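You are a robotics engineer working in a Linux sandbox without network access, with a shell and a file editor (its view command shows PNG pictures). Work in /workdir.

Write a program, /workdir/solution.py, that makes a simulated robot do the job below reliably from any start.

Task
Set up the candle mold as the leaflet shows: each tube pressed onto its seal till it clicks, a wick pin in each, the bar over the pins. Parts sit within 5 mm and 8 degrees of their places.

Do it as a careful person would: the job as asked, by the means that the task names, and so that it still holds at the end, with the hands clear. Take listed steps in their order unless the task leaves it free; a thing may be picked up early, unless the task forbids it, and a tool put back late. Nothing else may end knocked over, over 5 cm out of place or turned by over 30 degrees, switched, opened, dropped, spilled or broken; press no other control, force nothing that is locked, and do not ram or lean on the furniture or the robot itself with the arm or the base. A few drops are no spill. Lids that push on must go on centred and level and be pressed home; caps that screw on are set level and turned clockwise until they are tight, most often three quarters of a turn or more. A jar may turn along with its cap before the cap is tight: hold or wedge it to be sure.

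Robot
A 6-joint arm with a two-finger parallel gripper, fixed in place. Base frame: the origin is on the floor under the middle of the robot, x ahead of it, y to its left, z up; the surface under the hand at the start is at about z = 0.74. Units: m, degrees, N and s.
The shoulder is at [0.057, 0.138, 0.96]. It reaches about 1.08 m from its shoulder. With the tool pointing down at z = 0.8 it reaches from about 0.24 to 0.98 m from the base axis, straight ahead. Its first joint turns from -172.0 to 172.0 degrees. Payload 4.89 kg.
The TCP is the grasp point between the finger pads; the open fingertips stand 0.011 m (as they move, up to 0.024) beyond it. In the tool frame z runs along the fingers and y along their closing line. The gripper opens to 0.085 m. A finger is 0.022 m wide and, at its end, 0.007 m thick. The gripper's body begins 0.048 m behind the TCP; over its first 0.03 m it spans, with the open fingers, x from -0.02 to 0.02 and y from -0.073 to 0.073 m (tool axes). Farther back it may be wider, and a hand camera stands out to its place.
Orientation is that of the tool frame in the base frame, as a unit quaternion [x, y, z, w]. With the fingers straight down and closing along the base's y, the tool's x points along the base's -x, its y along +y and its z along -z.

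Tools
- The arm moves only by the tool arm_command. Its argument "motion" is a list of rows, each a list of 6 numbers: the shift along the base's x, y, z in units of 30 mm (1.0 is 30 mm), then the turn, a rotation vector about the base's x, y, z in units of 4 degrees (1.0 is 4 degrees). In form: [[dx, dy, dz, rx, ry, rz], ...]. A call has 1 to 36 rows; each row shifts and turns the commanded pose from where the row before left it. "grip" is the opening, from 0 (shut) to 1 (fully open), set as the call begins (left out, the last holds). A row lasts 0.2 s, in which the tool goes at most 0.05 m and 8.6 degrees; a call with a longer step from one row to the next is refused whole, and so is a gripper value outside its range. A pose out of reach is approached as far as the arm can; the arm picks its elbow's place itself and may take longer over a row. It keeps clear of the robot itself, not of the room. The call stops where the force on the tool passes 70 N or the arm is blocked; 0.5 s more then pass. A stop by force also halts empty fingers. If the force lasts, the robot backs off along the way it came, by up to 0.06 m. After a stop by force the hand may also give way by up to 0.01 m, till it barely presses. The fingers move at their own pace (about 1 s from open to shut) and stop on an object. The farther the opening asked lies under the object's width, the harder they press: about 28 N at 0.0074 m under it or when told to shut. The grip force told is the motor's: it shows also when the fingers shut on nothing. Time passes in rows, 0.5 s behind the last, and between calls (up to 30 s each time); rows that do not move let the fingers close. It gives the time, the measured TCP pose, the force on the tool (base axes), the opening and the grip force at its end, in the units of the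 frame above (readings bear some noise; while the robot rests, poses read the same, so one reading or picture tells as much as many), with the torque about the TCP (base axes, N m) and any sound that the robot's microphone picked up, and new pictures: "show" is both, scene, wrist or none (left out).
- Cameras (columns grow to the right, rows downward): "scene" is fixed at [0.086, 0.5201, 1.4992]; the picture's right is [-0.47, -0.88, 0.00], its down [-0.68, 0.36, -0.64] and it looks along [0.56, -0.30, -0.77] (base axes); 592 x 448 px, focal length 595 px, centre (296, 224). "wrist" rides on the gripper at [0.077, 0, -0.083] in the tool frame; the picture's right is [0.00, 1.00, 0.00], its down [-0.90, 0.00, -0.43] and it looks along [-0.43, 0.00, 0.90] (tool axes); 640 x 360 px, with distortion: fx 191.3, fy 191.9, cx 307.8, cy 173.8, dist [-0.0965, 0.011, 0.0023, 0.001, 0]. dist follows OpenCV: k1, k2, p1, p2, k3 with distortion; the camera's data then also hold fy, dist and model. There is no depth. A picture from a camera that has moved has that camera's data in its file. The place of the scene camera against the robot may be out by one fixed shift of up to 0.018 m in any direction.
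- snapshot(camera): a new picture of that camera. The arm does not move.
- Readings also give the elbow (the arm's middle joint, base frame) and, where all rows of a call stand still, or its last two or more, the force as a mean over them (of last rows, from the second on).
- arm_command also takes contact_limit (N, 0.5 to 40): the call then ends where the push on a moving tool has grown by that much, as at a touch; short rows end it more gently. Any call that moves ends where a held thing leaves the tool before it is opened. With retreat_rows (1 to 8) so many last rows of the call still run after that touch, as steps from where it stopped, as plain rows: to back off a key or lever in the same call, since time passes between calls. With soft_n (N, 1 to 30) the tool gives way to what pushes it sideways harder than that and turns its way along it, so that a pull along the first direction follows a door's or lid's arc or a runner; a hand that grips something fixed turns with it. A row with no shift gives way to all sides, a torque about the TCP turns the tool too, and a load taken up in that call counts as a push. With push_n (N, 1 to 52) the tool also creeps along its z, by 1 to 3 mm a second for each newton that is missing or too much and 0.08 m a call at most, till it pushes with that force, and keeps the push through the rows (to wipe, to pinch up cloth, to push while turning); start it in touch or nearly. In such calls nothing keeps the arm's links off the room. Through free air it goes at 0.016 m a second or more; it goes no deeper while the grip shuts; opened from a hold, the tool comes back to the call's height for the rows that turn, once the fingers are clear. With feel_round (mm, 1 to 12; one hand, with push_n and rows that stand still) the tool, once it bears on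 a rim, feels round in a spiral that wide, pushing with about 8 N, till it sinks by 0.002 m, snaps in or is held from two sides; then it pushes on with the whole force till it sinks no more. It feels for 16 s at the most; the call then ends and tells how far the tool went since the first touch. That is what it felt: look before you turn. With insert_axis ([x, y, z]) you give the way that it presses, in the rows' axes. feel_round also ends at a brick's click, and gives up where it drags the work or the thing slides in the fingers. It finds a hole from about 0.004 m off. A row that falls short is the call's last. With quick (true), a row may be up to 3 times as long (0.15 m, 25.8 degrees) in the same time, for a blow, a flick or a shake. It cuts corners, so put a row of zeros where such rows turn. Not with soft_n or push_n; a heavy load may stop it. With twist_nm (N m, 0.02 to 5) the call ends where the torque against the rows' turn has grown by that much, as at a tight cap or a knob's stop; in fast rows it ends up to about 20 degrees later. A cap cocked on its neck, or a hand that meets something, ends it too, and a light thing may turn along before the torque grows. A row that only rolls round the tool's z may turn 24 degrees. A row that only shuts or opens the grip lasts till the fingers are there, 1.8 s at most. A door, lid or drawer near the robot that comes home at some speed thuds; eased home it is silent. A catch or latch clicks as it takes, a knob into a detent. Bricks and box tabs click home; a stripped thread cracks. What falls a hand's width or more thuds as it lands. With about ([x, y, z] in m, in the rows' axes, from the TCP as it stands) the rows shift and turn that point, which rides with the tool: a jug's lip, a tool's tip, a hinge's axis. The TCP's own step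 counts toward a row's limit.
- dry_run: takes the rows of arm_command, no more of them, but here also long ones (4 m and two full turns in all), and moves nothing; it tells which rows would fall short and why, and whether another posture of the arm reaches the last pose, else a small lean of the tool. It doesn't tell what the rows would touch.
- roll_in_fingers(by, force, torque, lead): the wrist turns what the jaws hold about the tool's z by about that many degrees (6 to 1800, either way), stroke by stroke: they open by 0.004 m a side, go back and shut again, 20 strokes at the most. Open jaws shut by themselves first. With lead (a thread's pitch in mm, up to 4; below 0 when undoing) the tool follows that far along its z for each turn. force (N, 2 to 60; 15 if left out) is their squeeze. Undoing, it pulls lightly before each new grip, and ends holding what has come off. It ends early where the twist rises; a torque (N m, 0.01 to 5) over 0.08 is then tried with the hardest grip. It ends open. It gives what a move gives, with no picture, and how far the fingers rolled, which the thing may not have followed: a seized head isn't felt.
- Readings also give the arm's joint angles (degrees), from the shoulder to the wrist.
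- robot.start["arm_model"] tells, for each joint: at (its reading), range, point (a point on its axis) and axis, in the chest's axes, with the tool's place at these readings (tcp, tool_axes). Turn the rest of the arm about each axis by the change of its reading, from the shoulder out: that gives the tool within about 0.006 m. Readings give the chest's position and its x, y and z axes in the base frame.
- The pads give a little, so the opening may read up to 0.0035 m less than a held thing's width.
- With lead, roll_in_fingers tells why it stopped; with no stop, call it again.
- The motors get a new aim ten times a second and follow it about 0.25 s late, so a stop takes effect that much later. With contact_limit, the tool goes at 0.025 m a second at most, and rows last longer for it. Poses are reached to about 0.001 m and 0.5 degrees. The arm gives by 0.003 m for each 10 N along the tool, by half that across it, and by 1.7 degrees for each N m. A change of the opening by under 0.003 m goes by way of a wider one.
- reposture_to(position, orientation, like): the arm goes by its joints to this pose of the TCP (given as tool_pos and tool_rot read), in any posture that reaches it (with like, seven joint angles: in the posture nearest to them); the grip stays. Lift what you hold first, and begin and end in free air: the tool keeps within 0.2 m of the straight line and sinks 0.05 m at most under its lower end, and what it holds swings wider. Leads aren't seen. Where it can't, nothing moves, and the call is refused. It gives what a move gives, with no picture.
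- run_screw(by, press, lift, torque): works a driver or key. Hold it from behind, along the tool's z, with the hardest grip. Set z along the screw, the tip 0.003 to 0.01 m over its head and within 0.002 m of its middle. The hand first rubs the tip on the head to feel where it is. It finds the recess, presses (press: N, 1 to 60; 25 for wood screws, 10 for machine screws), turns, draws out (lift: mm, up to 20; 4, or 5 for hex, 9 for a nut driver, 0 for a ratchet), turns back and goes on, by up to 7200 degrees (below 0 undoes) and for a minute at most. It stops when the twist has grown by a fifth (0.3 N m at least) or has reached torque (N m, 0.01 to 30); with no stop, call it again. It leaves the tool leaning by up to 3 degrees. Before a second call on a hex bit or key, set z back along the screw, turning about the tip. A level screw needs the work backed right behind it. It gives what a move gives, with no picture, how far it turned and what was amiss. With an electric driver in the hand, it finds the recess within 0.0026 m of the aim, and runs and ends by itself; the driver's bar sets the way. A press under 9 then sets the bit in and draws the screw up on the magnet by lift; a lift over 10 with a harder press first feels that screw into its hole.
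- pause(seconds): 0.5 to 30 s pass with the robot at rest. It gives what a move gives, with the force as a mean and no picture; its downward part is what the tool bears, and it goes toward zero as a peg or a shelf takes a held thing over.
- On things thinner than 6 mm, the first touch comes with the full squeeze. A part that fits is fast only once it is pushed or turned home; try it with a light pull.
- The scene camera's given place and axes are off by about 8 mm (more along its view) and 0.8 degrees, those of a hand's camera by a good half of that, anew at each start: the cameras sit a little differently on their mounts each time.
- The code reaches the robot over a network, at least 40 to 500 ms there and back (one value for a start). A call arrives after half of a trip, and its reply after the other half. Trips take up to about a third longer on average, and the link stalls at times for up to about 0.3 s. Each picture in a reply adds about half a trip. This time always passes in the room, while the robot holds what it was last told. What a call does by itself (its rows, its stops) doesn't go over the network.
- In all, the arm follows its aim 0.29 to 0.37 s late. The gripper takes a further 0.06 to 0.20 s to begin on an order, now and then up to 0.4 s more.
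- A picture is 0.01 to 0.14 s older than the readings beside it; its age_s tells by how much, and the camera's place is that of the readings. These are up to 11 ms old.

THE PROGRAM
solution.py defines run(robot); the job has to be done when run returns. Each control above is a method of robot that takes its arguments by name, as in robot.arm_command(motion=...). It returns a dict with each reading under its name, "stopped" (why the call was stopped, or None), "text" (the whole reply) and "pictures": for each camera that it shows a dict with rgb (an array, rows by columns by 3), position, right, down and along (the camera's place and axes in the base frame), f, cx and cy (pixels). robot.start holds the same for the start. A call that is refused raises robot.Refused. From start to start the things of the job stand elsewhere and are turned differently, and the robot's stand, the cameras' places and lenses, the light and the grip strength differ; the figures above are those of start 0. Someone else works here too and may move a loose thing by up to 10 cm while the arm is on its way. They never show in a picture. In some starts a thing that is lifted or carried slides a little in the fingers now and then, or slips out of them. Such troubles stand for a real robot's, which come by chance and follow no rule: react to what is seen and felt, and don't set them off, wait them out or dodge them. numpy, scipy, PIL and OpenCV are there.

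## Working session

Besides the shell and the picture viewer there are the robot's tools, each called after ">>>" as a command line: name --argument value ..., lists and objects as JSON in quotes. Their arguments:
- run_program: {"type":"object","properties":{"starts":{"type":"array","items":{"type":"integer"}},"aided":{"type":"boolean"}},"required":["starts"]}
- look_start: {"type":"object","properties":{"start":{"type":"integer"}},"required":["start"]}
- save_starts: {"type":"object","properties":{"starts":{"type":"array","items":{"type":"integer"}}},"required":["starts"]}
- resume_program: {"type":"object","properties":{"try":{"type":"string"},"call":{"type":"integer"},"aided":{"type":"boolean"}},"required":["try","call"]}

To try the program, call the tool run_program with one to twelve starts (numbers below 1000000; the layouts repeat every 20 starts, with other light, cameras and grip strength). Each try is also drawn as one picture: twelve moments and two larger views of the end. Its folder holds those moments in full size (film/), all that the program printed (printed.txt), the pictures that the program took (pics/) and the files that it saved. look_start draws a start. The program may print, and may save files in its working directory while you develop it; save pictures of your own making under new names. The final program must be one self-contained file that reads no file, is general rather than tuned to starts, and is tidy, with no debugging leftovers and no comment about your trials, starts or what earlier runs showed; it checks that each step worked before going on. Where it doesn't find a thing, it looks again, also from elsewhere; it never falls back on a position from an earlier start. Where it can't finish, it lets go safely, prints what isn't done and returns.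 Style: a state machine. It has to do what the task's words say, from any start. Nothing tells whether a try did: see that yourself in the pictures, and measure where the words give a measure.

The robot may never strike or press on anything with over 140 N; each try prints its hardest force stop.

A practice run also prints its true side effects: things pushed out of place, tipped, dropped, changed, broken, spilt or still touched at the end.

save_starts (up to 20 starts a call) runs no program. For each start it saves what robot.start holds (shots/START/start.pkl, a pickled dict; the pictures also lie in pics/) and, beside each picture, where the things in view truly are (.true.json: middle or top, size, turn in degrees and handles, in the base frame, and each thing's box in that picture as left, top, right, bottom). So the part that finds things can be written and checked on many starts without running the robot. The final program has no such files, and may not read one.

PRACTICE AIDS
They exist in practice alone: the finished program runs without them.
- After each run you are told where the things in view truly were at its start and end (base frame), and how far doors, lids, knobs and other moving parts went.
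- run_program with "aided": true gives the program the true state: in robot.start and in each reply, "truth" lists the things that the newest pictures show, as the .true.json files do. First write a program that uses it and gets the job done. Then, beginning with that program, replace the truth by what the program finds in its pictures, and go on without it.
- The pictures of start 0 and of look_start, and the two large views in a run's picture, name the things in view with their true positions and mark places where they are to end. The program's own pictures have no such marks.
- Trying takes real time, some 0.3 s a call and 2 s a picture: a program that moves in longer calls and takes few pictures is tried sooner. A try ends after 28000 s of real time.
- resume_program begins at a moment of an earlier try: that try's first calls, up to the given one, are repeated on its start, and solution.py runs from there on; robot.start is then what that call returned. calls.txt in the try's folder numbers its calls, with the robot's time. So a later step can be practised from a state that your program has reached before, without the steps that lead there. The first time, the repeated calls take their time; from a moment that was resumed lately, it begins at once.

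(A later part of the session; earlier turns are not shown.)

```bash
cd /workdir && sed -n 1,510p solution.py
```

```text
"""Sets up the candle mold: a tube on each seal, a wick pin in each tube, the bar over the pins.

The hand camera is first calibrated on the mold's base. Each part is then found by fitting its
outline to the pictures, gripped where a model of the hand has room, measured again in the
fingers, set in its place by touch, and checked in a new picture.

The states (see Job): FIND_BASE, CALIBRATE; for each part CHOOSE, APPROACH, GRIP, CARRY, SEAT,
RELEASE; then INSPECT. SEARCH, RECOVER, PUT_DOWN, DRAG and PRESS deal with a part that was moved,
slipped, fell over or came off its seal. GIVE_UP lets go and tells what is not done.

Units are metres, degrees and newtons; poses are 4 x 4 matrices in the robot's base frame.
"""
import collections
import enum
import itertools
import re
from dataclasses import dataclass, replace

import cv2
import numpy as np
from scipy.ndimage import gaussian_filter1d, map_coordinates, maximum_filter, uniform_filter
from scipy.spatial.transform import Rotation

# The kit. A part's frame lies in the middle of its underside, with z up.
TABLE_Z = 0.74
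PLATE = (0.234, 0.079, 0.012)
LABEL = (0.071, 0.010, -0.033)
SEAL_PITCH, SEAL_WIDTH, SEAL_HEIGHT = 0.075, 0.035, 0.008
SHAPES = ("round", "square", "six-sided")
SIDES = {"round": 32, "square": 4, "six-sided": 6}
TUBE_WIDTH, TUBE_HEIGHT = 0.040, 0.075
MOUTH_WIDTH, RIM_WIDTH = 0.0376, 0.0393
FLANGE_WIDTH, FLANGE_OUTSIDE, FLANGE_HEIGHT = 0.0417, 0.044, 0.004
PIN_HEIGHT, FOOT_WIDTH, FOOT_HEIGHT, ROD_WIDTH = 0.104, 0.033, 0.002, 0.004
BAR = (0.210, 0.024, 0.014)
HOLE_WIDTH = 0.007
LEAFLET = (0.420, 0.193, 0.265)
LEAFLET_LEAN = 0.140

UP = np.array([0.0, 0.0, 1.0])
TOOL_DOWN = np.diag([-1.0, 1.0, -1.0])
FULL_OPENING, FINGER_WIDTH = 0.085, 0.022
CAMERA_IN_TOOL = np.array([0.077, 0.0, -0.083])


# ---------------------------------------------------------------- poses

def turn(vector):
    """The rotation matrix of a rotation vector in degrees."""
    return Rotation.from_rotvec(vector, degrees=True).as_matrix()


def turn_between(start, end):
    return Rotation.from_matrix(end[:3, :3] @ start[:3, :3].T).as_rotvec(degrees=True)


def make_pose(position, rotation=np.eye(3)):
    pose = np.eye(4)
    pose[:3, :3], pose[:3, 3] = rotation, position
    return pose


def upright(position, yaw=0.0):
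    return make_pose(position, turn(UP * yaw))


def tool_pose(position, yaw, pitch=0.0):
    """Fingers down; a positive pitch swings the camera's side of the hand up."""
    return make_pose(position, turn(UP * yaw) @ TOOL_DOWN @ turn([0, pitch, 0]))


def shifted(pose, shift):
    return make_pose(pose[:3, 3] + shift, pose[:3, :3])


def at_height(pose, z):
    return shifted(pose, UP * (z - pose[2, 3]))


def apply(pose, points):
    return np.asarray(points) @ pose[:3, :3].T + pose[:3, 3]


def inverse(pose):
    return make_pose(-pose[:3, :3].T @ pose[:3, 3], pose[:3, :3].T)


def heading(vector):
    return np.degrees(np.arctan2(vector[1], vector[0]))


def yaw_of(pose):
    return heading(pose[:3, 0])


def tilt_of(pose):
    return np.degrees(np.arccos(np.clip(pose[2, 2], -1, 1)))


def wrap(angle, period=360.0):
    return (angle + period / 2) % period - period / 2


def apart(a, b):
    """The level distance between two poses."""
    return np.linalg.norm(a[:2, 3] - b[:2, 3])


def are_alike(a, b, distance, angle):
    """Whether two poses lie within a level distance and an angle of each other."""
    return apart(a, b) < distance and np.linalg.norm(turn_between(a, b)) < angle


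def unit(vectors):
    return vectors / np.maximum(np.linalg.norm(vectors, axis=-1, keepdims=True), 1e-12)


def polygon(sides, width, z):
    """The corners of a regular polygon with flats facing along y, this wide across them."""
    angles = np.pi / 2 + (np.arange(sides) + 0.5) * 2 * np.pi / sides
    radius = width / 2 / np.cos(np.pi / sides)
    return np.c_[radius * np.cos(angles), radius * np.sin(angles), np.full(sides, z)]


def rectangle(length, width, z):
    return np.array([[1, 1, 0], [-1, 1, 0], [-1, -1, 0], [1, -1, 0]]) * [length / 2, width / 2, 0] + UP * z


# ---------------------------------------------------------------- the hand and the arm

def way_out(tool):
    """The most upward direction in which the open fingers slide off what stands between them."""
    return unit(UP - tool[2, 1] * tool[:3, 1])


def finger_reach(opening):
    """How far the fingertips stand beyond the TCP."""
    return np.sqrt(0.0575 ** 2 - (opening / 2 - 0.0057) ** 2) - 0.033


def hand_spheres(opening, with_body=True):
    """Spheres (x, y, z, radius) in the tool frame that fill the gripper at this opening."""
    half, tip = opening / 2, finger_reach(opening)
    knuckle = 0.8 * (1 - opening / FULL_OPENING) - 0.13
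    inner, outer = (half + 0.0075, tip - 0.0445), (half + 0.0255, tip - 0.051)
    crank = (0.0306 + 0.0318 * np.cos(knuckle), -0.0835 + 0.0318 * np.sin(knuckle))
    links = [((half + 0.0037, tip - 0.0037), (half + 0.0037, tip - 0.036), 0.0037, 0.011),
             ((half + 0.0090, tip - 0.0220), inner, 0.005, 0.011),
             ((half + 0.0090, tip - 0.0360), outer, 0.006, 0.0135),
             (outer, crank, 0.007, 0.0135),
             (crank, (0.0306, -0.0835), 0.008, 0.0135),
             (inner, (0.0132, -0.0775), 0.006, 0.0195)]
    spheres = []
    for start, end, radius, width in links:
        count = int(np.linalg.norm(np.subtract(end, start)) / (1.2 * radius)) + 2
        for (y, z), x, side in itertools.product(np.linspace(start, end, count), (-1, 0, 1), (-1, 1)):
            spheres.append((x * (width - radius), side * y, z, radius))
    spheres += [(x, y, -0.078, 0.014) for x in (-0.014, 0, 0.014) for y in (-0.024, -0.008, 0.008, 0.024)]
    if with_body:
        spheres += [(0, 0, z, 0.042) for z in np.arange(-0.105, -0.29, -0.025)]
        boxes = ((0.050, -0.120), (0.072, -0.100), (0.090, -0.095), (0.086, -0.114), (-0.042, -0.100), (-0.042, -0.120))
        spheres += [(x, y, z, 0.018) for x, z in boxes for y in (-0.009, 0.009)]
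    return np.array(spheres)


class Kinematics:
    """The arm's elbow-up posture for tool poses: whether it exists above the table, and where the links lie."""
    UPPER_ARM, FOREARM, SIDE, WRIST, HAND = 0.425, 0.392, 0.134, 0.100, 0.242
    HEADROOM = 0.06

    def __init__(self, start):
        self.shoulder = np.add(start["chest position"], start["arm_model"]["point"][0])

    def solve(self, poses):
        """For each pose: whether it is reached, the first and last joint's angle, the links' spheres."""
        poses = np.asarray(poses).reshape(-1, 4, 4)
        tool_x, tool_z = poses[:, :3, 0], poses[:, :3, 2]
        centre = poses[:, :3, 3] - self.HAND * tool_z
        offset = centre - self.shoulder
        radius = np.hypot(offset[:, 0], offset[:, 1])
        swing = np.arctan2(offset[:, 1], offset[:, 0]) - np.arcsin(np.minimum(self.SIDE / radius, 1))
        side = np.c_[-np.sin(swing), np.cos(swing), 0 * swing]
        forward = unit(np.cross(tool_z, side))
        wrist = centre - self.WRIST * forward - self.SIDE * side
        span = np.linalg.norm(wrist - self.shoulder, axis=1, keepdims=True)
        along = unit(wrist - self.shoulder)
        foot = (span ** 2 + self.UPPER_ARM ** 2 - self.FOREARM ** 2) / (2 * span)
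        rise = np.sqrt(np.maximum(self.UPPER_ARM ** 2 - foot ** 2, 0))
        elbow = self.shoulder + foot * along + rise * np.cross(along, side)
        roll = np.degrees(np.arctan2((np.cross(-forward, tool_x) * tool_z).sum(1), -(forward * tool_x).sum(1)))
        reached = ((span[:, 0] < self.UPPER_ARM + self.FOREARM - 0.012) & (span[:, 0] > 0.2) & (radius > 0.27)
                   & (np.abs(roll) < 165) & (np.abs((tool_z * side).sum(1)) < 0.85))
        links = [(centre + 0.015 * forward, centre - (self.WRIST + 0.02) * forward, 0.045, 5),
                 (wrist + self.SIDE * side, wrist - 0.015 * side, 0.043, 5),
                 (wrist, elbow, 0.047, 10),
                 (elbow + 0.138 * side, (elbow + self.shoulder) / 2 + 0.138 * side, 0.062, 5)]
        spheres = np.stack([np.c_[a + t * (b - a), np.full(len(a), r)]
                            for a, b, r, n in links for t in np.linspace(0, 1, n)], 1)
        reached &= (spheres[..., 2] - spheres[..., 3]).min(1) > TABLE_Z + self.HEADROOM
        return reached, np.degrees(swing), roll, spheres


# ---------------------------------------------------------------- pictures

class View:
    """One picture with its camera, colour-balanced on the table."""
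    TABLE_COLOUR = np.array([160.0, 190.0, 150.0], np.float32)

    def __init__(self, picture, correction=np.zeros(6), tool=None, opening=FULL_OPENING):
        axes = np.array([picture["right"], picture["down"], picture["along"]]).T
        self.given = make_pose(picture["position"], Rotation.from_matrix(axes).as_matrix())
        self.focal = np.array([picture["f"], picture.get("fy", picture["f"])])
        self.centre = np.array([picture["cx"], picture["cy"]]) - 0.5
        self.distortion = np.array(picture.get("dist", np.zeros(5)), float)
        self.tool, self.opening = tool, opening
        rgb = picture["rgb"].astype(np.float32)
        green = rgb[..., 1] > 1.05 * np.maximum(rgb[..., 0], rgb[..., 2]) + 3
        if green.mean() > 0.03:
            rgb *= self.TABLE_COLOUR / np.percentile(rgb[green], 60, axis=0).astype(np.float32)
        self.rgb = rgb
        self.correct(correction)

    def correct(self, correction):
        """Applies a correction of the camera's place: a shift and a turn in its own axes."""
        self.pose = self.given @ make_pose(correction[:3], turn(correction[3:]))
        self.eye = self.pose[:3, 3]
        self.clear = np.zeros(self.rgb.shape[:2], np.uint8)
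        self.clear[3:-3, 3:-3] = 1
        if self.tool is not None:
            spheres = hand_spheres(self.opening, with_body=False)
            centres = apply(self.tool, spheres[:, :3])
            for pixel, radius in zip(self.project(centres), spheres[:, 3] * self.scale(centres)):
                cv2.circle(self.clear, np.round(pixel).astype(int), int(radius + 2), 0, -1)

    def project(self, points):
        local = (np.asarray(points) - self.eye) @ self.pose[:3, :3]
        depth = np.maximum(local[..., 2], 1e-3)
        x, y = local[..., 0] / depth, local[..., 1] / depth
        k1, k2, p1, p2, k3 = self.distortion
        r2 = np.minimum(x * x + y * y, 9.0)
        gain = 1 + r2 * (k1 + r2 * (k2 + r2 * k3))
        pixels = np.stack([x * gain + 2 * p1 * x * y + p2 * (r2 + 2 * x * x),
                           y * gain + p1 * (r2 + 2 * y * y) + 2 * p2 * x * y], -1)
        return np.where((r2 < 9.0)[..., None], pixels * self.focal + self.centre, -1e3)

    def scale(self, points):
        """Pixels a metre at these points."""
        return self.focal[0] / np.maximum((np.asarray(points) - self.eye) @ self.pose[:3, 2], 0.02)

    def on_plane(self, pixels, z):
        """Where the pixels' rays meet a level plane; not a number where they miss it."""
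        matrix = np.array([[self.focal[0], 0, self.centre[0]], [0, self.focal[1], self.centre[1]], [0, 0, 1]])
        flat = cv2.undistortPointsIter(np.array(pixels, float).reshape(-1, 1, 2), matrix, self.distortion,
                                       None, None, (cv2.TERM_CRITERIA_COUNT, 30, 0)).reshape(-1, 2)
        rays = np.c_[flat, np.ones(len(flat))] @ self.pose[:3, :3].T
        return self.eye + rays * ((z - self.eye[2]) / np.where(rays[:, 2] < -0.05, rays[:, 2], np.nan))[:, None]

    def shows(self, pixels):
        """Which pixels lie in the picture and are not hidden by the fingers."""
        height, width = self.clear.shape
        index = np.round(pixels).astype(int)
        return self.clear[np.clip(index[..., 1], 0, height - 1), np.clip(index[..., 0], 0, width - 1)] > 0

    def colours(self, pixels):
        return np.stack([map_coordinates(self.rgb[..., c], [pixels[..., 1], pixels[..., 0]], order=1, mode="nearest")
                         for c in range(3)], -1)


def is_red(rgb):
    return (rgb[..., 0] > 1.55 * rgb[..., 1]) & (rgb[..., 0] > 1.6 * rgb[..., 2]) & (rgb[..., 0] > 70)


def is_blue(rgb):
    return (rgb[..., 2] > 1.08 * rgb[..., 0]) & (rgb[..., 2] > 0.92 * rgb[..., 1])


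def is_table(rgb):
    return (rgb[..., 1] > 1.08 * rgb[..., 0]) & (rgb[..., 1] > 1.13 * rgb[..., 2]) & (rgb[..., 1] > 70)


def find_base(view):
    """The base's rough pose, from three red seals in a row on a blue plate on the table, or None."""
    top = TABLE_Z + PLATE[2] + SEAL_HEIGHT / 2
    _, _, stats, pixels = cv2.connectedComponentsWithStats(is_red(view.rgb).astype(np.uint8))
    spots = [(point, area) for point, area in zip(view.on_plane(pixels, top), stats[:, cv2.CC_STAT_AREA])
             if area > 25 and 0.25 < area / (SEAL_WIDTH * view.scale(point)) ** 2 < 1.8]
    plate = np.array([[x, y, PLATE[2]] for x in (-0.105, -0.0375, 0.0375, 0.105) for y in (-0.02, 0, 0.02)])
    around = np.array([[x, y, 0] for x in np.linspace(-0.12, 0.12, 9) for y in (-0.065, 0.06)])
    label = np.array([[x, LABEL[2] + y, PLATE[2]] for x in np.linspace(-0.03, 0.03, 9) for y in (-0.003, 0, 0.003)])
    best, best_score = None, 1.0
    for (a, _), (b, _), (c, _) in itertools.permutations(spots, 3):
        if abs(np.linalg.norm(c - a) / (2 * SEAL_PITCH) - 1) > 0.12 or np.linalg.norm((a + c) / 2 - b) > 0.007:
            continue
        pose = at_height(upright((a + b + c) / 3, heading(c - a)), TABLE_Z)
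        on_plate, on_table, on_label = (view.colours(view.project(apply(pose, p))) for p in (plate, around, label))
        score = is_blue(on_plate).mean() + is_table(on_table).mean() + on_label[:, 0].mean() / 500
        if is_blue(on_plate).mean() > 0.5 and is_table(on_table).mean() > 0.4 and score > best_score:
            best, best_score = pose, score
    return best


# ---------------------------------------------------------------- outlines and their fit

@dataclass
class Edge:
    """Points of a part's outline. One of the colour mixes drops outward there, or peaks in a line of this width."""
    points: np.ndarray
    tangents: np.ndarray
    mixes: list
    contrast: float
    width: float = 0.0
    inside: np.ndarray = None

    def only(self, chosen):
        return replace(self, points=self.points[chosen], tangents=self.tangents[chosen], inside=self.inside[chosen])


@dataclass
class Match:
    """A fitted pose. For each edge: the share in sight, of that the share found, and how closely it fits (0 to 1)."""
    pose: np.ndarray
    seen: np.ndarray
    found: np.ndarray
    closeness: np.ndarray
    correction: np.ndarray


def trace(corners, spacing, mixes=(), contrast=0, width=0.0):
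    """The edge along a closed convex loop of corners."""
    sides = np.roll(corners, -1, 0) - corners
    counts = np.maximum(np.round(np.linalg.norm(sides, axis=1) / spacing), 1).astype(int)
    index = np.repeat(np.arange(len(corners)), counts)
    share = (np.arange(len(index)) - (np.cumsum(counts) - counts)[index] + 0.5) / counts[index]
    return Edge(corners[index] + sides[index] * share[:, None], unit(sides[index]), mixes, contrast, width,
                np.tile(corners.mean(0), (len(index), 1)))


def joined(edges):
    """One edge of several that look alike."""
    return replace(edges[0], **{name: np.vstack([getattr(edge, name) for edge in edges])
                                for name in ("points", "tangents", "inside")})


def facing(edge, eye):
    """How squarely the outer wall along a level edge faces the eye, from -1 to 1."""
    return (np.cross(edge.tangents, UP) * unit(eye - edge.points)).sum(1)


def silhouette(corners, eye):
    """The loop of a convex body's corners that bounds it as seen from the eye."""
    rays = corners - eye
    along = unit(rays.mean(0))
    right = unit(np.cross(along, [0.61, 0.79, 0.03]))
    flat = np.c_[rays @ right, rays @ np.cross(along, right)] / np.maximum(rays @ along, 1e-3)[:, None]
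    return corners[cv2.convexHull((1000 * flat).astype(np.float32), returnPoints=False).ravel()]


def seal_offset(shape):
    return np.array([(SHAPES.index(shape) - 1) * SEAL_PITCH, 0, 0])


def base_outline(eye):
    edges = []
    for shape in SHAPES:
        rings = ((SEAL_WIDTH, 0), (SEAL_WIDTH, SEAL_HEIGHT - 0.003), (SEAL_WIDTH - 0.005, SEAL_HEIGHT))
        seal = np.vstack([polygon(SIDES[shape], width, PLATE[2] + z) for width, z in rings]) + seal_offset(shape)
        edges.append(trace(silhouette(seal, eye), 0.003, [(0.35, 0, -1)], 5))
    edges.append(trace(rectangle(LABEL[0], LABEL[1], PLATE[2]) + [0, LABEL[2], 0], 0.004, [(0, 1, 0)], 10))
    plate = np.vstack([rectangle(*PLATE[:2], z) for z in (0, PLATE[2] - 0.001)])
    return edges + [trace(silhouette(plate, eye), 0.008, [(0, -1, 0.95)], 3)]


def tube_outline(shape):
    """The step from the dark inside to the rim, the bright rim, and the near side of the foot's flange."""
    sides, extra = SIDES[shape], 0.0007 if shape == "round" else 0
    mouth = trace(polygon(sides, MOUTH_WIDTH + extra, TUBE_HEIGHT - 0.001), 0.004, [(-0.3, -0.4, -0.3)], 7)
    rim = trace(polygon(sides, RIM_WIDTH + extra, TUBE_HEIGHT - 0.001), 0.004, [(0.4, 0, 0.6)], 5, 0.002)
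    flange = trace(polygon(sides, FLANGE_WIDTH, 0.002), 0.004, [(0.4, 0, 0.6)], 5, 0.002)

    def outline(eye):
        return [mouth, rim, flange.only(facing(flange, eye) > 0.05)]
    return outline


def pin_outline(eye):
    """The brass foot and the rod. From steeply above, the rod also shows dark against the foot."""
    rod = np.outer(np.linspace(0.025, PIN_HEIGHT - 0.008, 16), UP)
    mixes = [(0.3, 0.2, -1), (-0.3, -0.2, 0)] if np.hypot(*eye[:2]) < 0.3 * eye[2] else [(0.3, 0.2, -1)]
    return [trace(polygon(32, FOOT_WIDTH, FOOT_HEIGHT), 0.004, [(0.8, 0.2, -1), (0.6, 0, 0)], 9),
            Edge(rod, np.tile(UP, (len(rod), 1)), mixes, 5, ROD_WIDTH)]


def pin_top_outline(eye):
    """The end of the rod, which stands out of the tube and the bar."""
    rod = np.outer(np.linspace(PIN_HEIGHT - 0.02, PIN_HEIGHT - 0.005, 8), UP)
    return [Edge(rod, np.tile(UP, (len(rod), 1)), [(0.5, 0.3, -1)], 6, ROD_WIDTH)]


def bar_outline(eye):
    """The top face and its three holes."""
    holes = [trace(polygon(12, HOLE_WIDTH, BAR[2]) + seal_offset(shape), 0.004, [(-1, 0, 0.4)], 7) for shape in SHAPES]
    return [trace(rectangle(*BAR), 0.005, [(1, -0.2, -0.6)], 7), joined(holes)]


def leaflet_face():
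    half, _, height = LEAFLET[0] / 2, *LEAFLET[1:]
    return np.array([[-half, 0, 0], [half, 0, 0], [half, LEAFLET_LEAN, height], [-half, LEAFLET_LEAN, height]])


def leaflet_outline(eye):
    return [trace(leaflet_face(), 0.01, [(1, 0, 0)], 8)]


def search_edge(view, edge, pose, reach):
    """Looks across an edge, up to reach pixels: its points in sight, how far off it lies, and if it shows."""
    points = apply(pose, edge.points)
    pixels = view.project(points)
    in_sight = view.shows(pixels)
    points, pixels = points[in_sight], pixels[in_sight]
    if not len(points):
        return points, np.zeros((0, 3)), np.zeros(0), np.zeros(0, bool)
    moves = (view.project(points[:, None] + 1e-4 * np.eye(3)) - pixels[:, None]) / 1e-4
    tangents = unit(np.einsum("ni,nij->nj", edge.tangents[in_sight] @ pose[:3, :3].T, moves))
    normals = tangents[:, ::-1] * [1, -1]
    if not edge.width:
        normals *= np.sign(((pixels - view.project(apply(pose, edge.inside[in_sight]))) * normals).sum(1))[:, None]
    blur = max(0.7, 0.42 * edge.width * np.median(view.scale(points)))
    steps = np.arange(-np.ceil(reach + 3 * blur), np.ceil(reach + 3 * blur) + 0.1, 0.5)
    profiles = view.colours(pixels[:, None] + normals[:, None] * steps[:, None]) @ np.transpose(edge.mixes)
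    profiles -= profiles.mean(1, keepdims=True)
    order = 2 if edge.width else 1
    response = -gaussian_filter1d(profiles, 2 * blur, axis=1, order=order, mode="nearest").min(2) * (2 * blur) ** order
    peaks = np.zeros_like(response)
    peaks[:, 1:-1] = (response[:, 1:-1] >= response[:, :-2]) & (response[:, 1:-1] > response[:, 2:])
    ranked = peaks * response * (np.abs(steps) <= reach) * np.exp(-0.5 * (steps / reach) ** 2)
    rows, best = np.arange(len(points)), np.clip(ranked.argmax(1), 1, len(steps) - 2)
    before, top, after = (response[rows, best + k] for k in (-1, 0, 1))
    offsets = steps[best] + 0.25 * np.clip((before - after) / np.minimum(before - 2 * top + after, -1e-6), -1, 1)
    shown = (ranked[rows, best] > 0) & (top > 0.7 * edge.contrast)
    return points, np.einsum("nij,nj->ni", moves, normals), offsets, shown


def without_blur(errors):
    """An edge's errors in pixels, less the small common part that a soft picture causes."""
    return errors - np.clip(np.median(errors), -0.8, 0.8) if len(errors) > 10 else errors


def fit(outline, pose, views, freedom, reaches=(5, 3, 2, 1.5), axes=np.eye(3), pivot=None, camera_freedom=None):
    """Moves a pose till its outline lies on the pictures' edges.

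    freedom: how far it may be off, as three shifts along the axes and three turns about the pivot.
    With camera_freedom, a correction of the camera's place that all views share is fitted too.
    """
    pivot = pose[:3, 3] if pivot is None else pivot
    freedom = np.r_[freedom, np.zeros(6) if camera_freedom is None else camera_freedom]
    start, total = pose, np.zeros(12)
    for reach in reaches:
        slopes, offsets, slack, tally = [], [], [], []
        for view in views:
            edges = outline(apply(inverse(pose), view.eye))
            for edge in edges:
                points, normals, offset, shown = search_edge(view, edge, pose, reach)
                camera = view.given[:3, :3]
                slope = np.c_[normals @ axes, np.radians(np.cross(points - pivot - axes @ total[:3], normals)) @ axes,
                              -normals @ camera, -np.radians(np.cross(points - view.eye, normals)) @ camera]
                slopes.append(slope[shown] * freedom)
                offsets.append(offset[shown])
                slack.append(0.6 + 0.0004 * view.scale(points[shown]))
                tally.append((len(edge.points), len(points), shown.sum()))
        slopes, offsets, step = np.vstack(slopes), np.concatenate(offsets), np.zeros(12)
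        for spread in (reach, reach / 2, reach / 3, reach / 4):
            weights = 3 / (1 + ((offsets - slopes @ step) / spread) ** 2) ** 2
            step = np.linalg.solve((slopes.T * weights) @ slopes + np.eye(12),
                                   (slopes.T * weights) @ offsets - total / np.maximum(freedom, 1e-12))
        total += step * freedom
        rotation = turn(axes @ total[3:6])
        pose = make_pose(pivot + axes @ total[:3] + rotation @ (start[:3, 3] - pivot), rotation @ start[:3, :3])
        if camera_freedom is not None:
            for view in views:
                view.correct(total[6:])
    tally = np.array(tally)
    ends = np.cumsum(tally[:-1, 2])
    errors = [np.abs(without_blur(error)) / allowed
              for error, allowed in zip(np.split(offsets - slopes @ step, ends), slack)]
    columns = tally[:, 0], tally[:, 1], [(e < 1).sum() for e in errors], [np.exp(-2 * e ** 2).sum() for e in errors]
    count, seen, found, closeness = (np.reshape(column, (len(views), -1)).sum(0) for column in columns)
    return Match(pose, seen / np.maximum(count, 1), *np.array([found, closeness]) / np.maximum(seen, 1), total[6:])


def find_leaflet(views, base):
    """The pose of the leaflet's lower edge, looked for behind the base, or None."""
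    face = leaflet_face()
    border = trace(face, 0.025)
    outward = np.cross(border.tangents, unit(np.cross(face[1] - face[0], face[3] - face[0])))
    places = list(itertools.product(np.arange(-0.2, 0.21, 0.015), np.arange(0.07, 0.30, 0.01), range(-16, 17, 4)))
    poses = base @ np.array([upright([x, y, 0], yaw) for x, y, yaw in places])
    score = np.zeros(len(poses))
    for view in views:
        paper = (view.rgb.min(2) > 0.75 * view.rgb.max(2)) & (view.rgb[..., 0] > 0.98 * view.rgb[..., 1])
        paper &= view.rgb[..., 1] > 175
        sides = []
        for points in (border.points - 0.01 * outward, border.points + 0.012 * outward):
            pixels = view.project(np.einsum("pij,nj->pni", poses[:, :3, :3], points) + poses[:, None, :3, 3])
            on_paper = map_coordinates(paper.astype(float), [pixels[..., 1], pixels[..., 0]], order=0)
            sides.append((on_paper, view.shows(pixels)))
        score += ((sides[0][0] - sides[1][0]) * (sides[0][1] & sides[1][1])).mean(1)
    match = fit(leaflet_outline, poses[score.argmax()], views, (0.01, 0.01, 0, 0, 0, 5), (8, 5, 3, 3))
    return match.pose if score.max() > 0.12 * len(views) else None
```

>>> run_program --starts '[13009,14017,15000,16001,17002,18006,19008,20011,21014,22019,23003,24013]'

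```text
start 13009: the program ran to its end; ended at 403 s after 202 calls; force stops 0; side effects: none; picture: runs/039_start13009/film.png
truly, at the start (base frame, m): wick pin middle [0.996, 0.186, 0.792], turned 137.0 degrees; wick pin middle [0.858, 0.097, 0.792], turned -63.0 degrees; wick pin middle [0.759, 0.31, 0.792], turned 65.0 degrees; wick bar middle [0.592, 0.216, 0.747], turned -44.0 degrees; round mold tube middle [0.522, 0.153, 0.777], turned -142.0 degrees; square mold tube middle [0.684, 0.018, 0.777], turned 136.0 degrees; six-sided mold tube middle [0.671, 0.421, 0.777], turned -132.0 degrees
truly, at the end (base frame, m): wick pin middle [0.749, 0.212, 0.812], turned 134.0 degrees; wick pin middle [0.697, 0.265, 0.812], turned -49.0 degrees; wick pin middle [0.644, 0.318, 0.812], turned 65.0 degrees; wick bar middle [0.696, 0.265, 0.834], turned -45.0 degrees; round mold tube middle [0.643, 0.318, 0.79], turned -127.0 degrees; square mold tube middle [0.697, 0.265, 0.79], turned 135.0 degrees; six-sided mold tube middle [0.75, 0.212, 0.79], turned -166.0 degrees; candle mold leaflet middle [0.881, 0.456, 0.873], turned -46.0 degrees

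start 14017: the program ran to its end; ended at 397 s after 224 calls; force stops 0; side effects: none; picture: runs/039_start14017/film.png
truly, at the start (base frame, m): wick pin middle [0.373, 0.763, 0.792], turned 5.0 degrees; wick pin middle [0.742, 0.67, 0.792], turned -70.0 degrees; wick pin middle [0.675, 0.61, 0.792], turned 31.0 degrees; wick bar middle [0.51, 0.448, 0.747], turned 71.0 degrees; round mold tube middle [0.333, 0.697, 0.777], turned 61.0 degrees; square mold tube middle [0.404, 0.611, 0.777], turned -61.0 degrees; six-sided mold tube middle [0.315, 0.57, 0.777], turned -102.0 degrees
truly, at the end (base frame, m): wick pin middle [0.481, 0.679, 0.812], turned -19.0 degrees; wick pin middle [0.629, 0.679, 0.812], turned -69.0 degrees; wick pin middle [0.554, 0.68, 0.812], turned 45.0 degrees; wick bar middle [0.555, 0.679, 0.834], turned 0.0 degrees; round mold tube middle [0.48, 0.68, 0.79], turned 46.0 degrees; square mold tube middle [0.555, 0.68, 0.79], turned -90.0 degrees; six-sided mold tube middle [0.63, 0.68, 0.79], turned -121.0 degrees; candle mold leaflet middle [0.55, 0.93, 0.873], turned 4.0 degrees

start 15000: the program ran to its end; ended at 401 s after 212 calls; force stops 0; side effects: none; picture: runs/039_start15000/film.png
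truly, at the start (base frame, m): wick pin middle [0.684, 0.401, 0.792], turned -78.0 degrees; wick pin middle [0.802, 0.098, 0.792], turned 58.0 degrees; wick pin middle [0.641, 0.45, 0.792], turned -137.0 degrees; wick bar middle [0.559, 0.265, 0.747], turned -44.0 degrees; round mold tube middle [0.45, 0.465, 0.777], turned -126.0 degrees; square mold tube middle [0.601, 0.114, 0.777], turned 68.0 degrees; six-sided mold tube middle [0.412, 0.346, 0.777], turned -121.0 degrees; corrugated card middle [0.221, 0.614, 0.756], turned -45.0 degrees; daisy blotter middle [0.284, 0.677, 0.755], turned -45.0 degrees; sheet rest middle [0.284, 0.677, 0.747], turned -45.0 degrees; corrugated card middle [0.348, 0.741, 0.756], turned -45.0 degrees; wing nut middle [0.078, 0.735, 0.749], turned -25.0 degrees; press bottom board middle [0.12, 0.841, 0.772], turned -45.0 degrees
truly, at the end (base frame, m): wick pin middle [0.573, 0.389, 0.812], turned -70.0 degrees; wick pin middle [0.626, 0.335, 0.812], turned 72.0 degrees; wick pin middle [0.679, 0.283, 0.812], turned -152.0 degrees; wick bar middle [0.626, 0.337, 0.834], turned -45.0 degrees; round mold tube middle [0.573, 0.389, 0.79], turned -142.0 degrees; square mold tube middle [0.626, 0.336, 0.79], turned 44.0 degrees; six-sided mold tube middle [0.679, 0.283, 0.79], turned -166.0 degrees; candle mold leaflet middle [0.747, 0.543, 0.873], turned -44.0 degrees

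start 16001: the program ran to its end; ended at 417 s after 227 calls; force stops 0; side effects: none; picture: runs/039_start16001/film.png
truly, at the start (base frame, m): wick pin middle [0.73, 0.095, 0.792], turned 59.0 degrees; wick pin middle [0.562, 0.175, 0.792], turned 159.0 degrees; wick pin middle [0.676, 0.184, 0.792], turned -119.0 degrees; wick bar middle [0.49, 0.238, 0.747], turned -140.0 degrees; round mold tube middle [0.52, 0.57, 0.777], turned 60.0 degrees; square mold tube middle [0.662, 0.436, 0.777], turned -110.0 degrees; six-sided mold tube middle [0.425, 0.298, 0.777], turned -166.0 degrees; corrugated card middle [0.185, 0.649, 0.756], turned -45.0 degrees
truly, at the end (base frame, m): wick pin middle [0.537, 0.424, 0.812], turned 89.0 degrees; wick pin middle [0.59, 0.37, 0.812], turned 176.0 degrees; wick pin middle [0.643, 0.318, 0.812], turned -104.0 degrees; wick bar middle [0.591, 0.37, 0.834], turned 135.0 degrees; round mold tube middle [0.537, 0.424, 0.79], turned 45.0 degrees; square mold tube middle [0.59, 0.371, 0.79], turned -135.0 degrees; six-sided mold tube middle [0.643, 0.318, 0.79], turned -166.0 degrees; candle mold leaflet middle [0.748, 0.557, 0.873], turned -46.0 degrees

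start 17002: the program ran to its end; ended at 420 s after 241 calls; force stops 0; side effects: none; picture: runs/039_start17002/film.png
truly, at the start (base frame, m): wick pin middle [0.581, 0.586, 0.792], turned 169.0 degrees; wick pin middle [0.765, 0.389, 0.792], turned -22.0 degrees; wick pin middle [0.73, 0.436, 0.792], turned -33.0 degrees; wick bar middle [0.725, 0.227, 0.747], turned 162.0 degrees; round mold tube middle [0.475, 0.275, 0.777], turned 157.0 degrees; square mold tube middle [0.555, 0.193, 0.777], turned -137.0 degrees; six-sided mold tube middle [0.371, 0.489, 0.777], turned 32.0 degrees; corrugated card middle [0.221, 0.684, 0.756], turned -45.0 degrees
truly, at the end (base frame, m): wick pin middle [0.572, 0.458, 0.812], turned 155.0 degrees; wick pin middle [0.626, 0.406, 0.812], turned -25.0 degrees; wick pin middle [0.679, 0.352, 0.812], turned -33.0 degrees; wick bar middle [0.625, 0.406, 0.834], turned 135.0 degrees; round mold tube middle [0.573, 0.46, 0.79], turned 172.0 degrees; square mold tube middle [0.626, 0.407, 0.79], turned -135.0 degrees; six-sided mold tube middle [0.679, 0.354, 0.79], turned 14.0 degrees; candle mold leaflet middle [0.812, 0.589, 0.873], turned -43.0 degrees

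start 18006: the program ran to its end; ended at 407 s after 235 calls; force stops 0; side effects: none; picture: runs/039_start18006/film.png
truly, at the start (base frame, m): wick pin middle [0.84, 0.125, 0.792], turned -114.0 degrees; wick pin middle [0.791, 0.297, 0.792], turned 13.0 degrees; wick pin middle [0.635, 0.478, 0.792], turned -71.0 degrees; wick bar middle [0.512, 0.185, 0.747], turned 153.0 degrees; round mold tube middle [0.404, 0.305, 0.777], turned 100.0 degrees; square mold tube middle [0.73, 0.386, 0.777], turned 67.0 degrees; six-sided mold tube middle [0.476, 0.486, 0.777], turned 168.0 degrees; corrugated card middle [0.221, 0.614, 0.756], turned -45.0 degrees; daisy blotter middle [0.284, 0.677, 0.755], turned -45.0 degrees; sheet rest middle [0.284, 0.677, 0.747], turned -45.0 degrees; corrugated card middle [0.348, 0.741, 0.756], turned -45.0 degrees; wing nut middle [0.078, 0.735, 0.749], turned -25.0 degrees; press bottom board middle [0.12, 0.841, 0.772], turned -45.0 degrees
truly, at the end (base frame, m): wick pin middle [0.627, 0.336, 0.812], turned -101.0 degrees; wick pin middle [0.572, 0.388, 0.812], turned 34.0 degrees; wick pin middle [0.679, 0.283, 0.812], turned -85.0 degrees; wick bar middle [0.626, 0.335, 0.834], turned 135.0 degrees; round mold tube middle [0.573, 0.389, 0.79], turned 100.0 degrees; square mold tube middle [0.626, 0.336, 0.79], turned 45.0 degrees; six-sided mold tube middle [0.679, 0.283, 0.79], turned 134.0 degrees; candle mold leaflet middle [0.855, 0.476, 0.873], turned -47.0 degrees

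start 19008: the program ran to its end; ended at 408 s after 223 calls; force stops 0; side effects: none; picture: runs/039_start19008/film.png
truly, at the start (base frame, m): wick pin middle [0.912, 0.235, 0.792], turned -47.0 degrees; wick pin middle [0.804, 0.021, 0.792], turned 126.0 degrees; wick pin middle [0.735, 0.195, 0.792], turned -76.0 degrees; wick bar middle [0.58, 0.273, 0.747], turned 145.0 degrees; round mold tube middle [0.549, 0.497, 0.777], turned 158.0 degrees; square mold tube middle [0.637, 0.455, 0.777], turned -148.0 degrees; six-sided mold tube middle [0.792, 0.357, 0.777], turned -96.0 degrees; corrugated card middle [0.327, 0.578, 0.756], turned -45.0 degrees; daisy blotter middle [0.39, 0.642, 0.755], turned -45.0 degrees; sheet rest middle [0.39, 0.642, 0.747], turned -45.0 degrees; wing nut middle [0.184, 0.7, 0.749], turned -25.0 degrees; corrugated card middle [0.454, 0.706, 0.756], turned -45.0 degrees
truly, at the end (base frame, m): wick pin middle [0.785, 0.248, 0.812], turned -47.0 degrees; wick pin middle [0.731, 0.3, 0.812], turned 157.0 degrees; wick pin middle [0.679, 0.353, 0.812], turned -64.0 degrees; wick bar middle [0.732, 0.3, 0.834], turned 135.0 degrees; round mold tube middle [0.679, 0.354, 0.79], turned 143.0 degrees; square mold tube middle [0.732, 0.301, 0.79], turned -135.0 degrees; six-sided mold tube middle [0.785, 0.248, 0.79], turned -165.0 degrees; candle mold leaflet middle [0.892, 0.505, 0.873], turned -48.0 degrees

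start 20011: the program ran to its end; ended at 490 s after 236 calls; force stops 0; side effects: none; picture: runs/039_start20011/film.png
truly, at the start (base frame, m): wick pin middle [0.784, 0.062, 0.792], turned -64.0 degrees; wick pin middle [0.746, 0.338, 0.792], turned -60.0 degrees; wick pin middle [0.653, 0.2, 0.792], turned 125.0 degrees; wick bar middle [0.377, 0.369, 0.747], turned -28.0 degrees; round mold tube middle [0.553, 0.522, 0.777], turned -55.0 degrees; square mold tube middle [0.465, 0.57, 0.777], turned 38.0 degrees; six-sided mold tube middle [0.674, 0.41, 0.777], turned 45.0 degrees
truly, at the end (base frame, m): wick pin middle [0.625, 0.337, 0.812], turned -25.0 degrees; wick pin middle [0.678, 0.283, 0.812], turned -64.0 degrees; wick pin middle [0.572, 0.388, 0.812], turned 154.0 degrees; wick bar middle [0.626, 0.335, 0.834], turned -45.0 degrees; round mold tube middle [0.573, 0.389, 0.79], turned -72.0 degrees; square mold tube middle [0.626, 0.336, 0.79], turned 45.0 degrees; six-sided mold tube middle [0.679, 0.283, 0.79], turned 14.0 degrees; candle mold leaflet middle [0.803, 0.543, 0.873], turned -46.0 degrees

start 21014: the program ran to its end; ended at 449 s after 237 calls; force stops 0; side effects: none; picture: runs/039_start21014/film.png
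truly, at the start (base frame, m): wick pin middle [0.893, 0.197, 0.792], turned -141.0 degrees; wick pin middle [0.862, 0.137, 0.792], turned -10.0 degrees; wick pin middle [0.748, 0.169, 0.792], turned 44.0 degrees; wick bar middle [0.601, 0.149, 0.747], turned 112.0 degrees; round mold tube middle [0.607, 0.492, 0.777], turned -43.0 degrees; square mold tube middle [0.574, 0.411, 0.777], turned 128.0 degrees; six-sided mold tube middle [0.51, 0.568, 0.777], turned -99.0 degrees; corrugated card middle [0.327, 0.578, 0.756], turned -45.0 degrees
truly, at the end (base frame, m): wick pin middle [0.679, 0.352, 0.812], turned -128.0 degrees; wick pin middle [0.784, 0.247, 0.812], turned 1.0 degrees; wick pin middle [0.731, 0.3, 0.812], turned 59.0 degrees; wick bar middle [0.731, 0.3, 0.834], turned 135.0 degrees; round mold tube middle [0.679, 0.354, 0.79], turned -58.0 degrees; square mold tube middle [0.732, 0.301, 0.79], turned 135.0 degrees; six-sided mold tube middle [0.785, 0.248, 0.79], turned -106.0 degrees; candle mold leaflet middle [0.894, 0.494, 0.873], turned -49.0 degrees

start 22019: the program ran to its end; ended at 440 s after 241 calls; force stops 0; side effects: none; picture: runs/039_start22019/film.png
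truly, at the start (base frame, m): wick pin middle [0.606, 0.237, 0.792], turned -40.0 degrees; wick pin middle [0.769, 0.292, 0.792], turned 50.0 degrees; wick pin middle [0.841, 0.184, 0.792], turned -20.0 degrees; wick bar middle [0.441, 0.25, 0.747], turned 175.0 degrees; round mold tube middle [0.386, 0.66, 0.777], turned 90.0 degrees; square mold tube middle [0.455, 0.494, 0.777], turned -138.0 degrees; six-sided mold tube middle [0.535, 0.656, 0.777], turned 13.0 degrees
truly, at the end (base frame, m): wick pin middle [0.644, 0.318, 0.812], turned -39.0 degrees; wick pin middle [0.591, 0.372, 0.812], turned 66.0 degrees; wick pin middle [0.536, 0.423, 0.812], turned 9.0 degrees; wick bar middle [0.59, 0.371, 0.834], turned 135.0 degrees; round mold tube middle [0.537, 0.424, 0.79], turned 60.0 degrees; square mold tube middle [0.59, 0.371, 0.79], turned -135.0 degrees; six-sided mold tube middle [0.643, 0.318, 0.79], turned -46.0 degrees; candle mold leaflet middle [0.776, 0.493, 0.873], turned -43.0 degrees

start 23003: the program ran to its end; ended at 488 s after 243 calls; force stops 0; side effects: none; picture: runs/039_start23003/film.png
truly, at the start (base frame, m): wick pin middle [0.52, 0.731, 0.792], turned 60.0 degrees; wick pin middle [0.391, 0.56, 0.792], turned 104.0 degrees; wick pin middle [0.454, 0.652, 0.792], turned -158.0 degrees; wick bar middle [0.322, 0.46, 0.747], turned -88.0 degrees; round mold tube middle [0.033, 0.741, 0.777], turned -16.0 degrees; square mold tube middle [0.295, 0.779, 0.777], turned -4.0 degrees; six-sided mold tube middle [0.064, 0.644, 0.777], turned -172.0 degrees; corrugated card middle [-0.228, 0.59, 0.756], turned 0.0 degrees; daisy blotter middle [-0.228, 0.68, 0.755], turned 0.0 degrees; sheet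 rest middle [-0.228, 0.68, 0.747], turned 0.0 degrees; corrugated card middle [-0.228, 0.77, 0.756], turned 0.0 degrees; wing nut middle [-0.415, 0.575, 0.749], turned 20.0 degrees; press bottom board middle [-0.46, 0.68, 0.772], turned 0.0 degrees
truly, at the end (base frame, m): wick pin middle [0.255, 0.679, 0.812], turned 69.0 degrees; wick pin middle [0.329, 0.679, 0.812], turned 117.0 degrees; wick pin middle [0.179, 0.679, 0.812], turned -145.0 degrees; wick bar middle [0.253, 0.679, 0.834], turned 0.0 degrees; round mold tube middle [0.18, 0.68, 0.79], turned -31.0 degrees; square mold tube middle [0.255, 0.68, 0.79], turned 0.0 degrees; six-sided mold tube middle [0.33, 0.68, 0.79], turned 180.0 degrees; candle mold leaflet middle [0.288, 0.933, 0.873], turned 5.0 degrees

start 24013: the program ran to its end; ended at 583 s after 255 calls; force stops 0; side effects: none; picture: runs/039_start24013/film.png
truly, at the start (base frame, m): wick pin middle [0.504, -0.316, 0.792], turned 162.0 degrees; wick pin middle [0.553, -0.771, 0.792], turned -126.0 degrees; wick pin middle [0.499, -0.609, 0.792], turned 25.0 degrees; wick bar middle [0.68, -0.559, 0.747], turned -123.0 degrees; round mold tube middle [0.803, -0.261, 0.777], turned -123.0 degrees; square mold tube middle [0.888, -0.276, 0.777], turned -51.0 degrees; six-sided mold tube middle [0.737, -0.216, 0.777], turned 10.0 degrees
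truly, at the end (base frame, m): wick pin middle [0.654, -0.449, 0.812], turned 171.0 degrees; wick pin middle [0.6, -0.502, 0.812], turned -109.0 degrees; wick pin middle [0.707, -0.396, 0.812], turned 54.0 degrees; wick bar middle [0.654, -0.449, 0.834], turned -135.0 degrees; round mold tube middle [0.707, -0.396, 0.79], turned -139.0 degrees; square mold tube middle [0.654, -0.449, 0.79], turned -135.0 degrees; six-sided mold tube middle [0.601, -0.502, 0.79], turned -15.0 degrees; candle mold leaflet middle [0.863, -0.6, 0.873], turned -133.0 degrees
```

```bash
cd /workdir && for d in runs/039_*; do echo "$d printed: $(wc -c < $d/printed.txt) $(head -c 300 $d/printed.txt)"; done; ls runs/039_start24013 runs/039_start24013/pics | head -20; head -30 runs/039_start24013/calls.txt
```

```text
runs/039_start13009 printed: 0 
runs/039_start14017 printed: 0 
runs/039_start15000 printed: 0 
runs/039_start16001 printed: 0 
runs/039_start17002 printed: 0 
runs/039_start18006 printed: 0 
runs/039_start19008 printed: 0 
runs/039_start20011 printed: 0 
runs/039_start21014 printed: 0 
runs/039_start22019 printed: 0 
runs/039_start23003 printed: 0 
runs/039_start24013 printed: 0 
runs/039_start24013:
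calls.txt
film
film.png
pics
printed.txt
solution.py

runs/039_start24013/pics:
000_scene.json
000_scene.png
000_wrist.json
000_wrist.png
004_wrist.json
004_wrist.png
006_wrist.json
006_wrist.png
009_wrist.json
009_wrist.png
013_wrist.json
1 2.5 s arm_command
2 6.2 s arm_command
3 7.5 s arm_command
4 10.8 s arm_command
5 12.1 s arm_command
6 16.9 s arm_command
7 18.2 s arm_command
8 25.6 s arm_command
9 26.9 s arm_command
10 31.3 s arm_command
11 32.5 s arm_command
12 37.5 s arm_command
13 38.8 s arm_command
14 44.1 s arm_command
15 45.4 s arm_command
16 50.4 s arm_command
17 51.7 s arm_command
18 56.1 s arm_command
19 57.4 s arm_command
20 73.7 s arm_command
21 75.0 s arm_command
22 79.8 s arm_command
23 82.0 s arm_command
24 83.3 s arm_command
25 84.6 s arm_command
26 85.9 s arm_command
27 87.2 s arm_command
28 90.8 s arm_command
29 92.0 s arm_command
30 93.6 s arm_command
```

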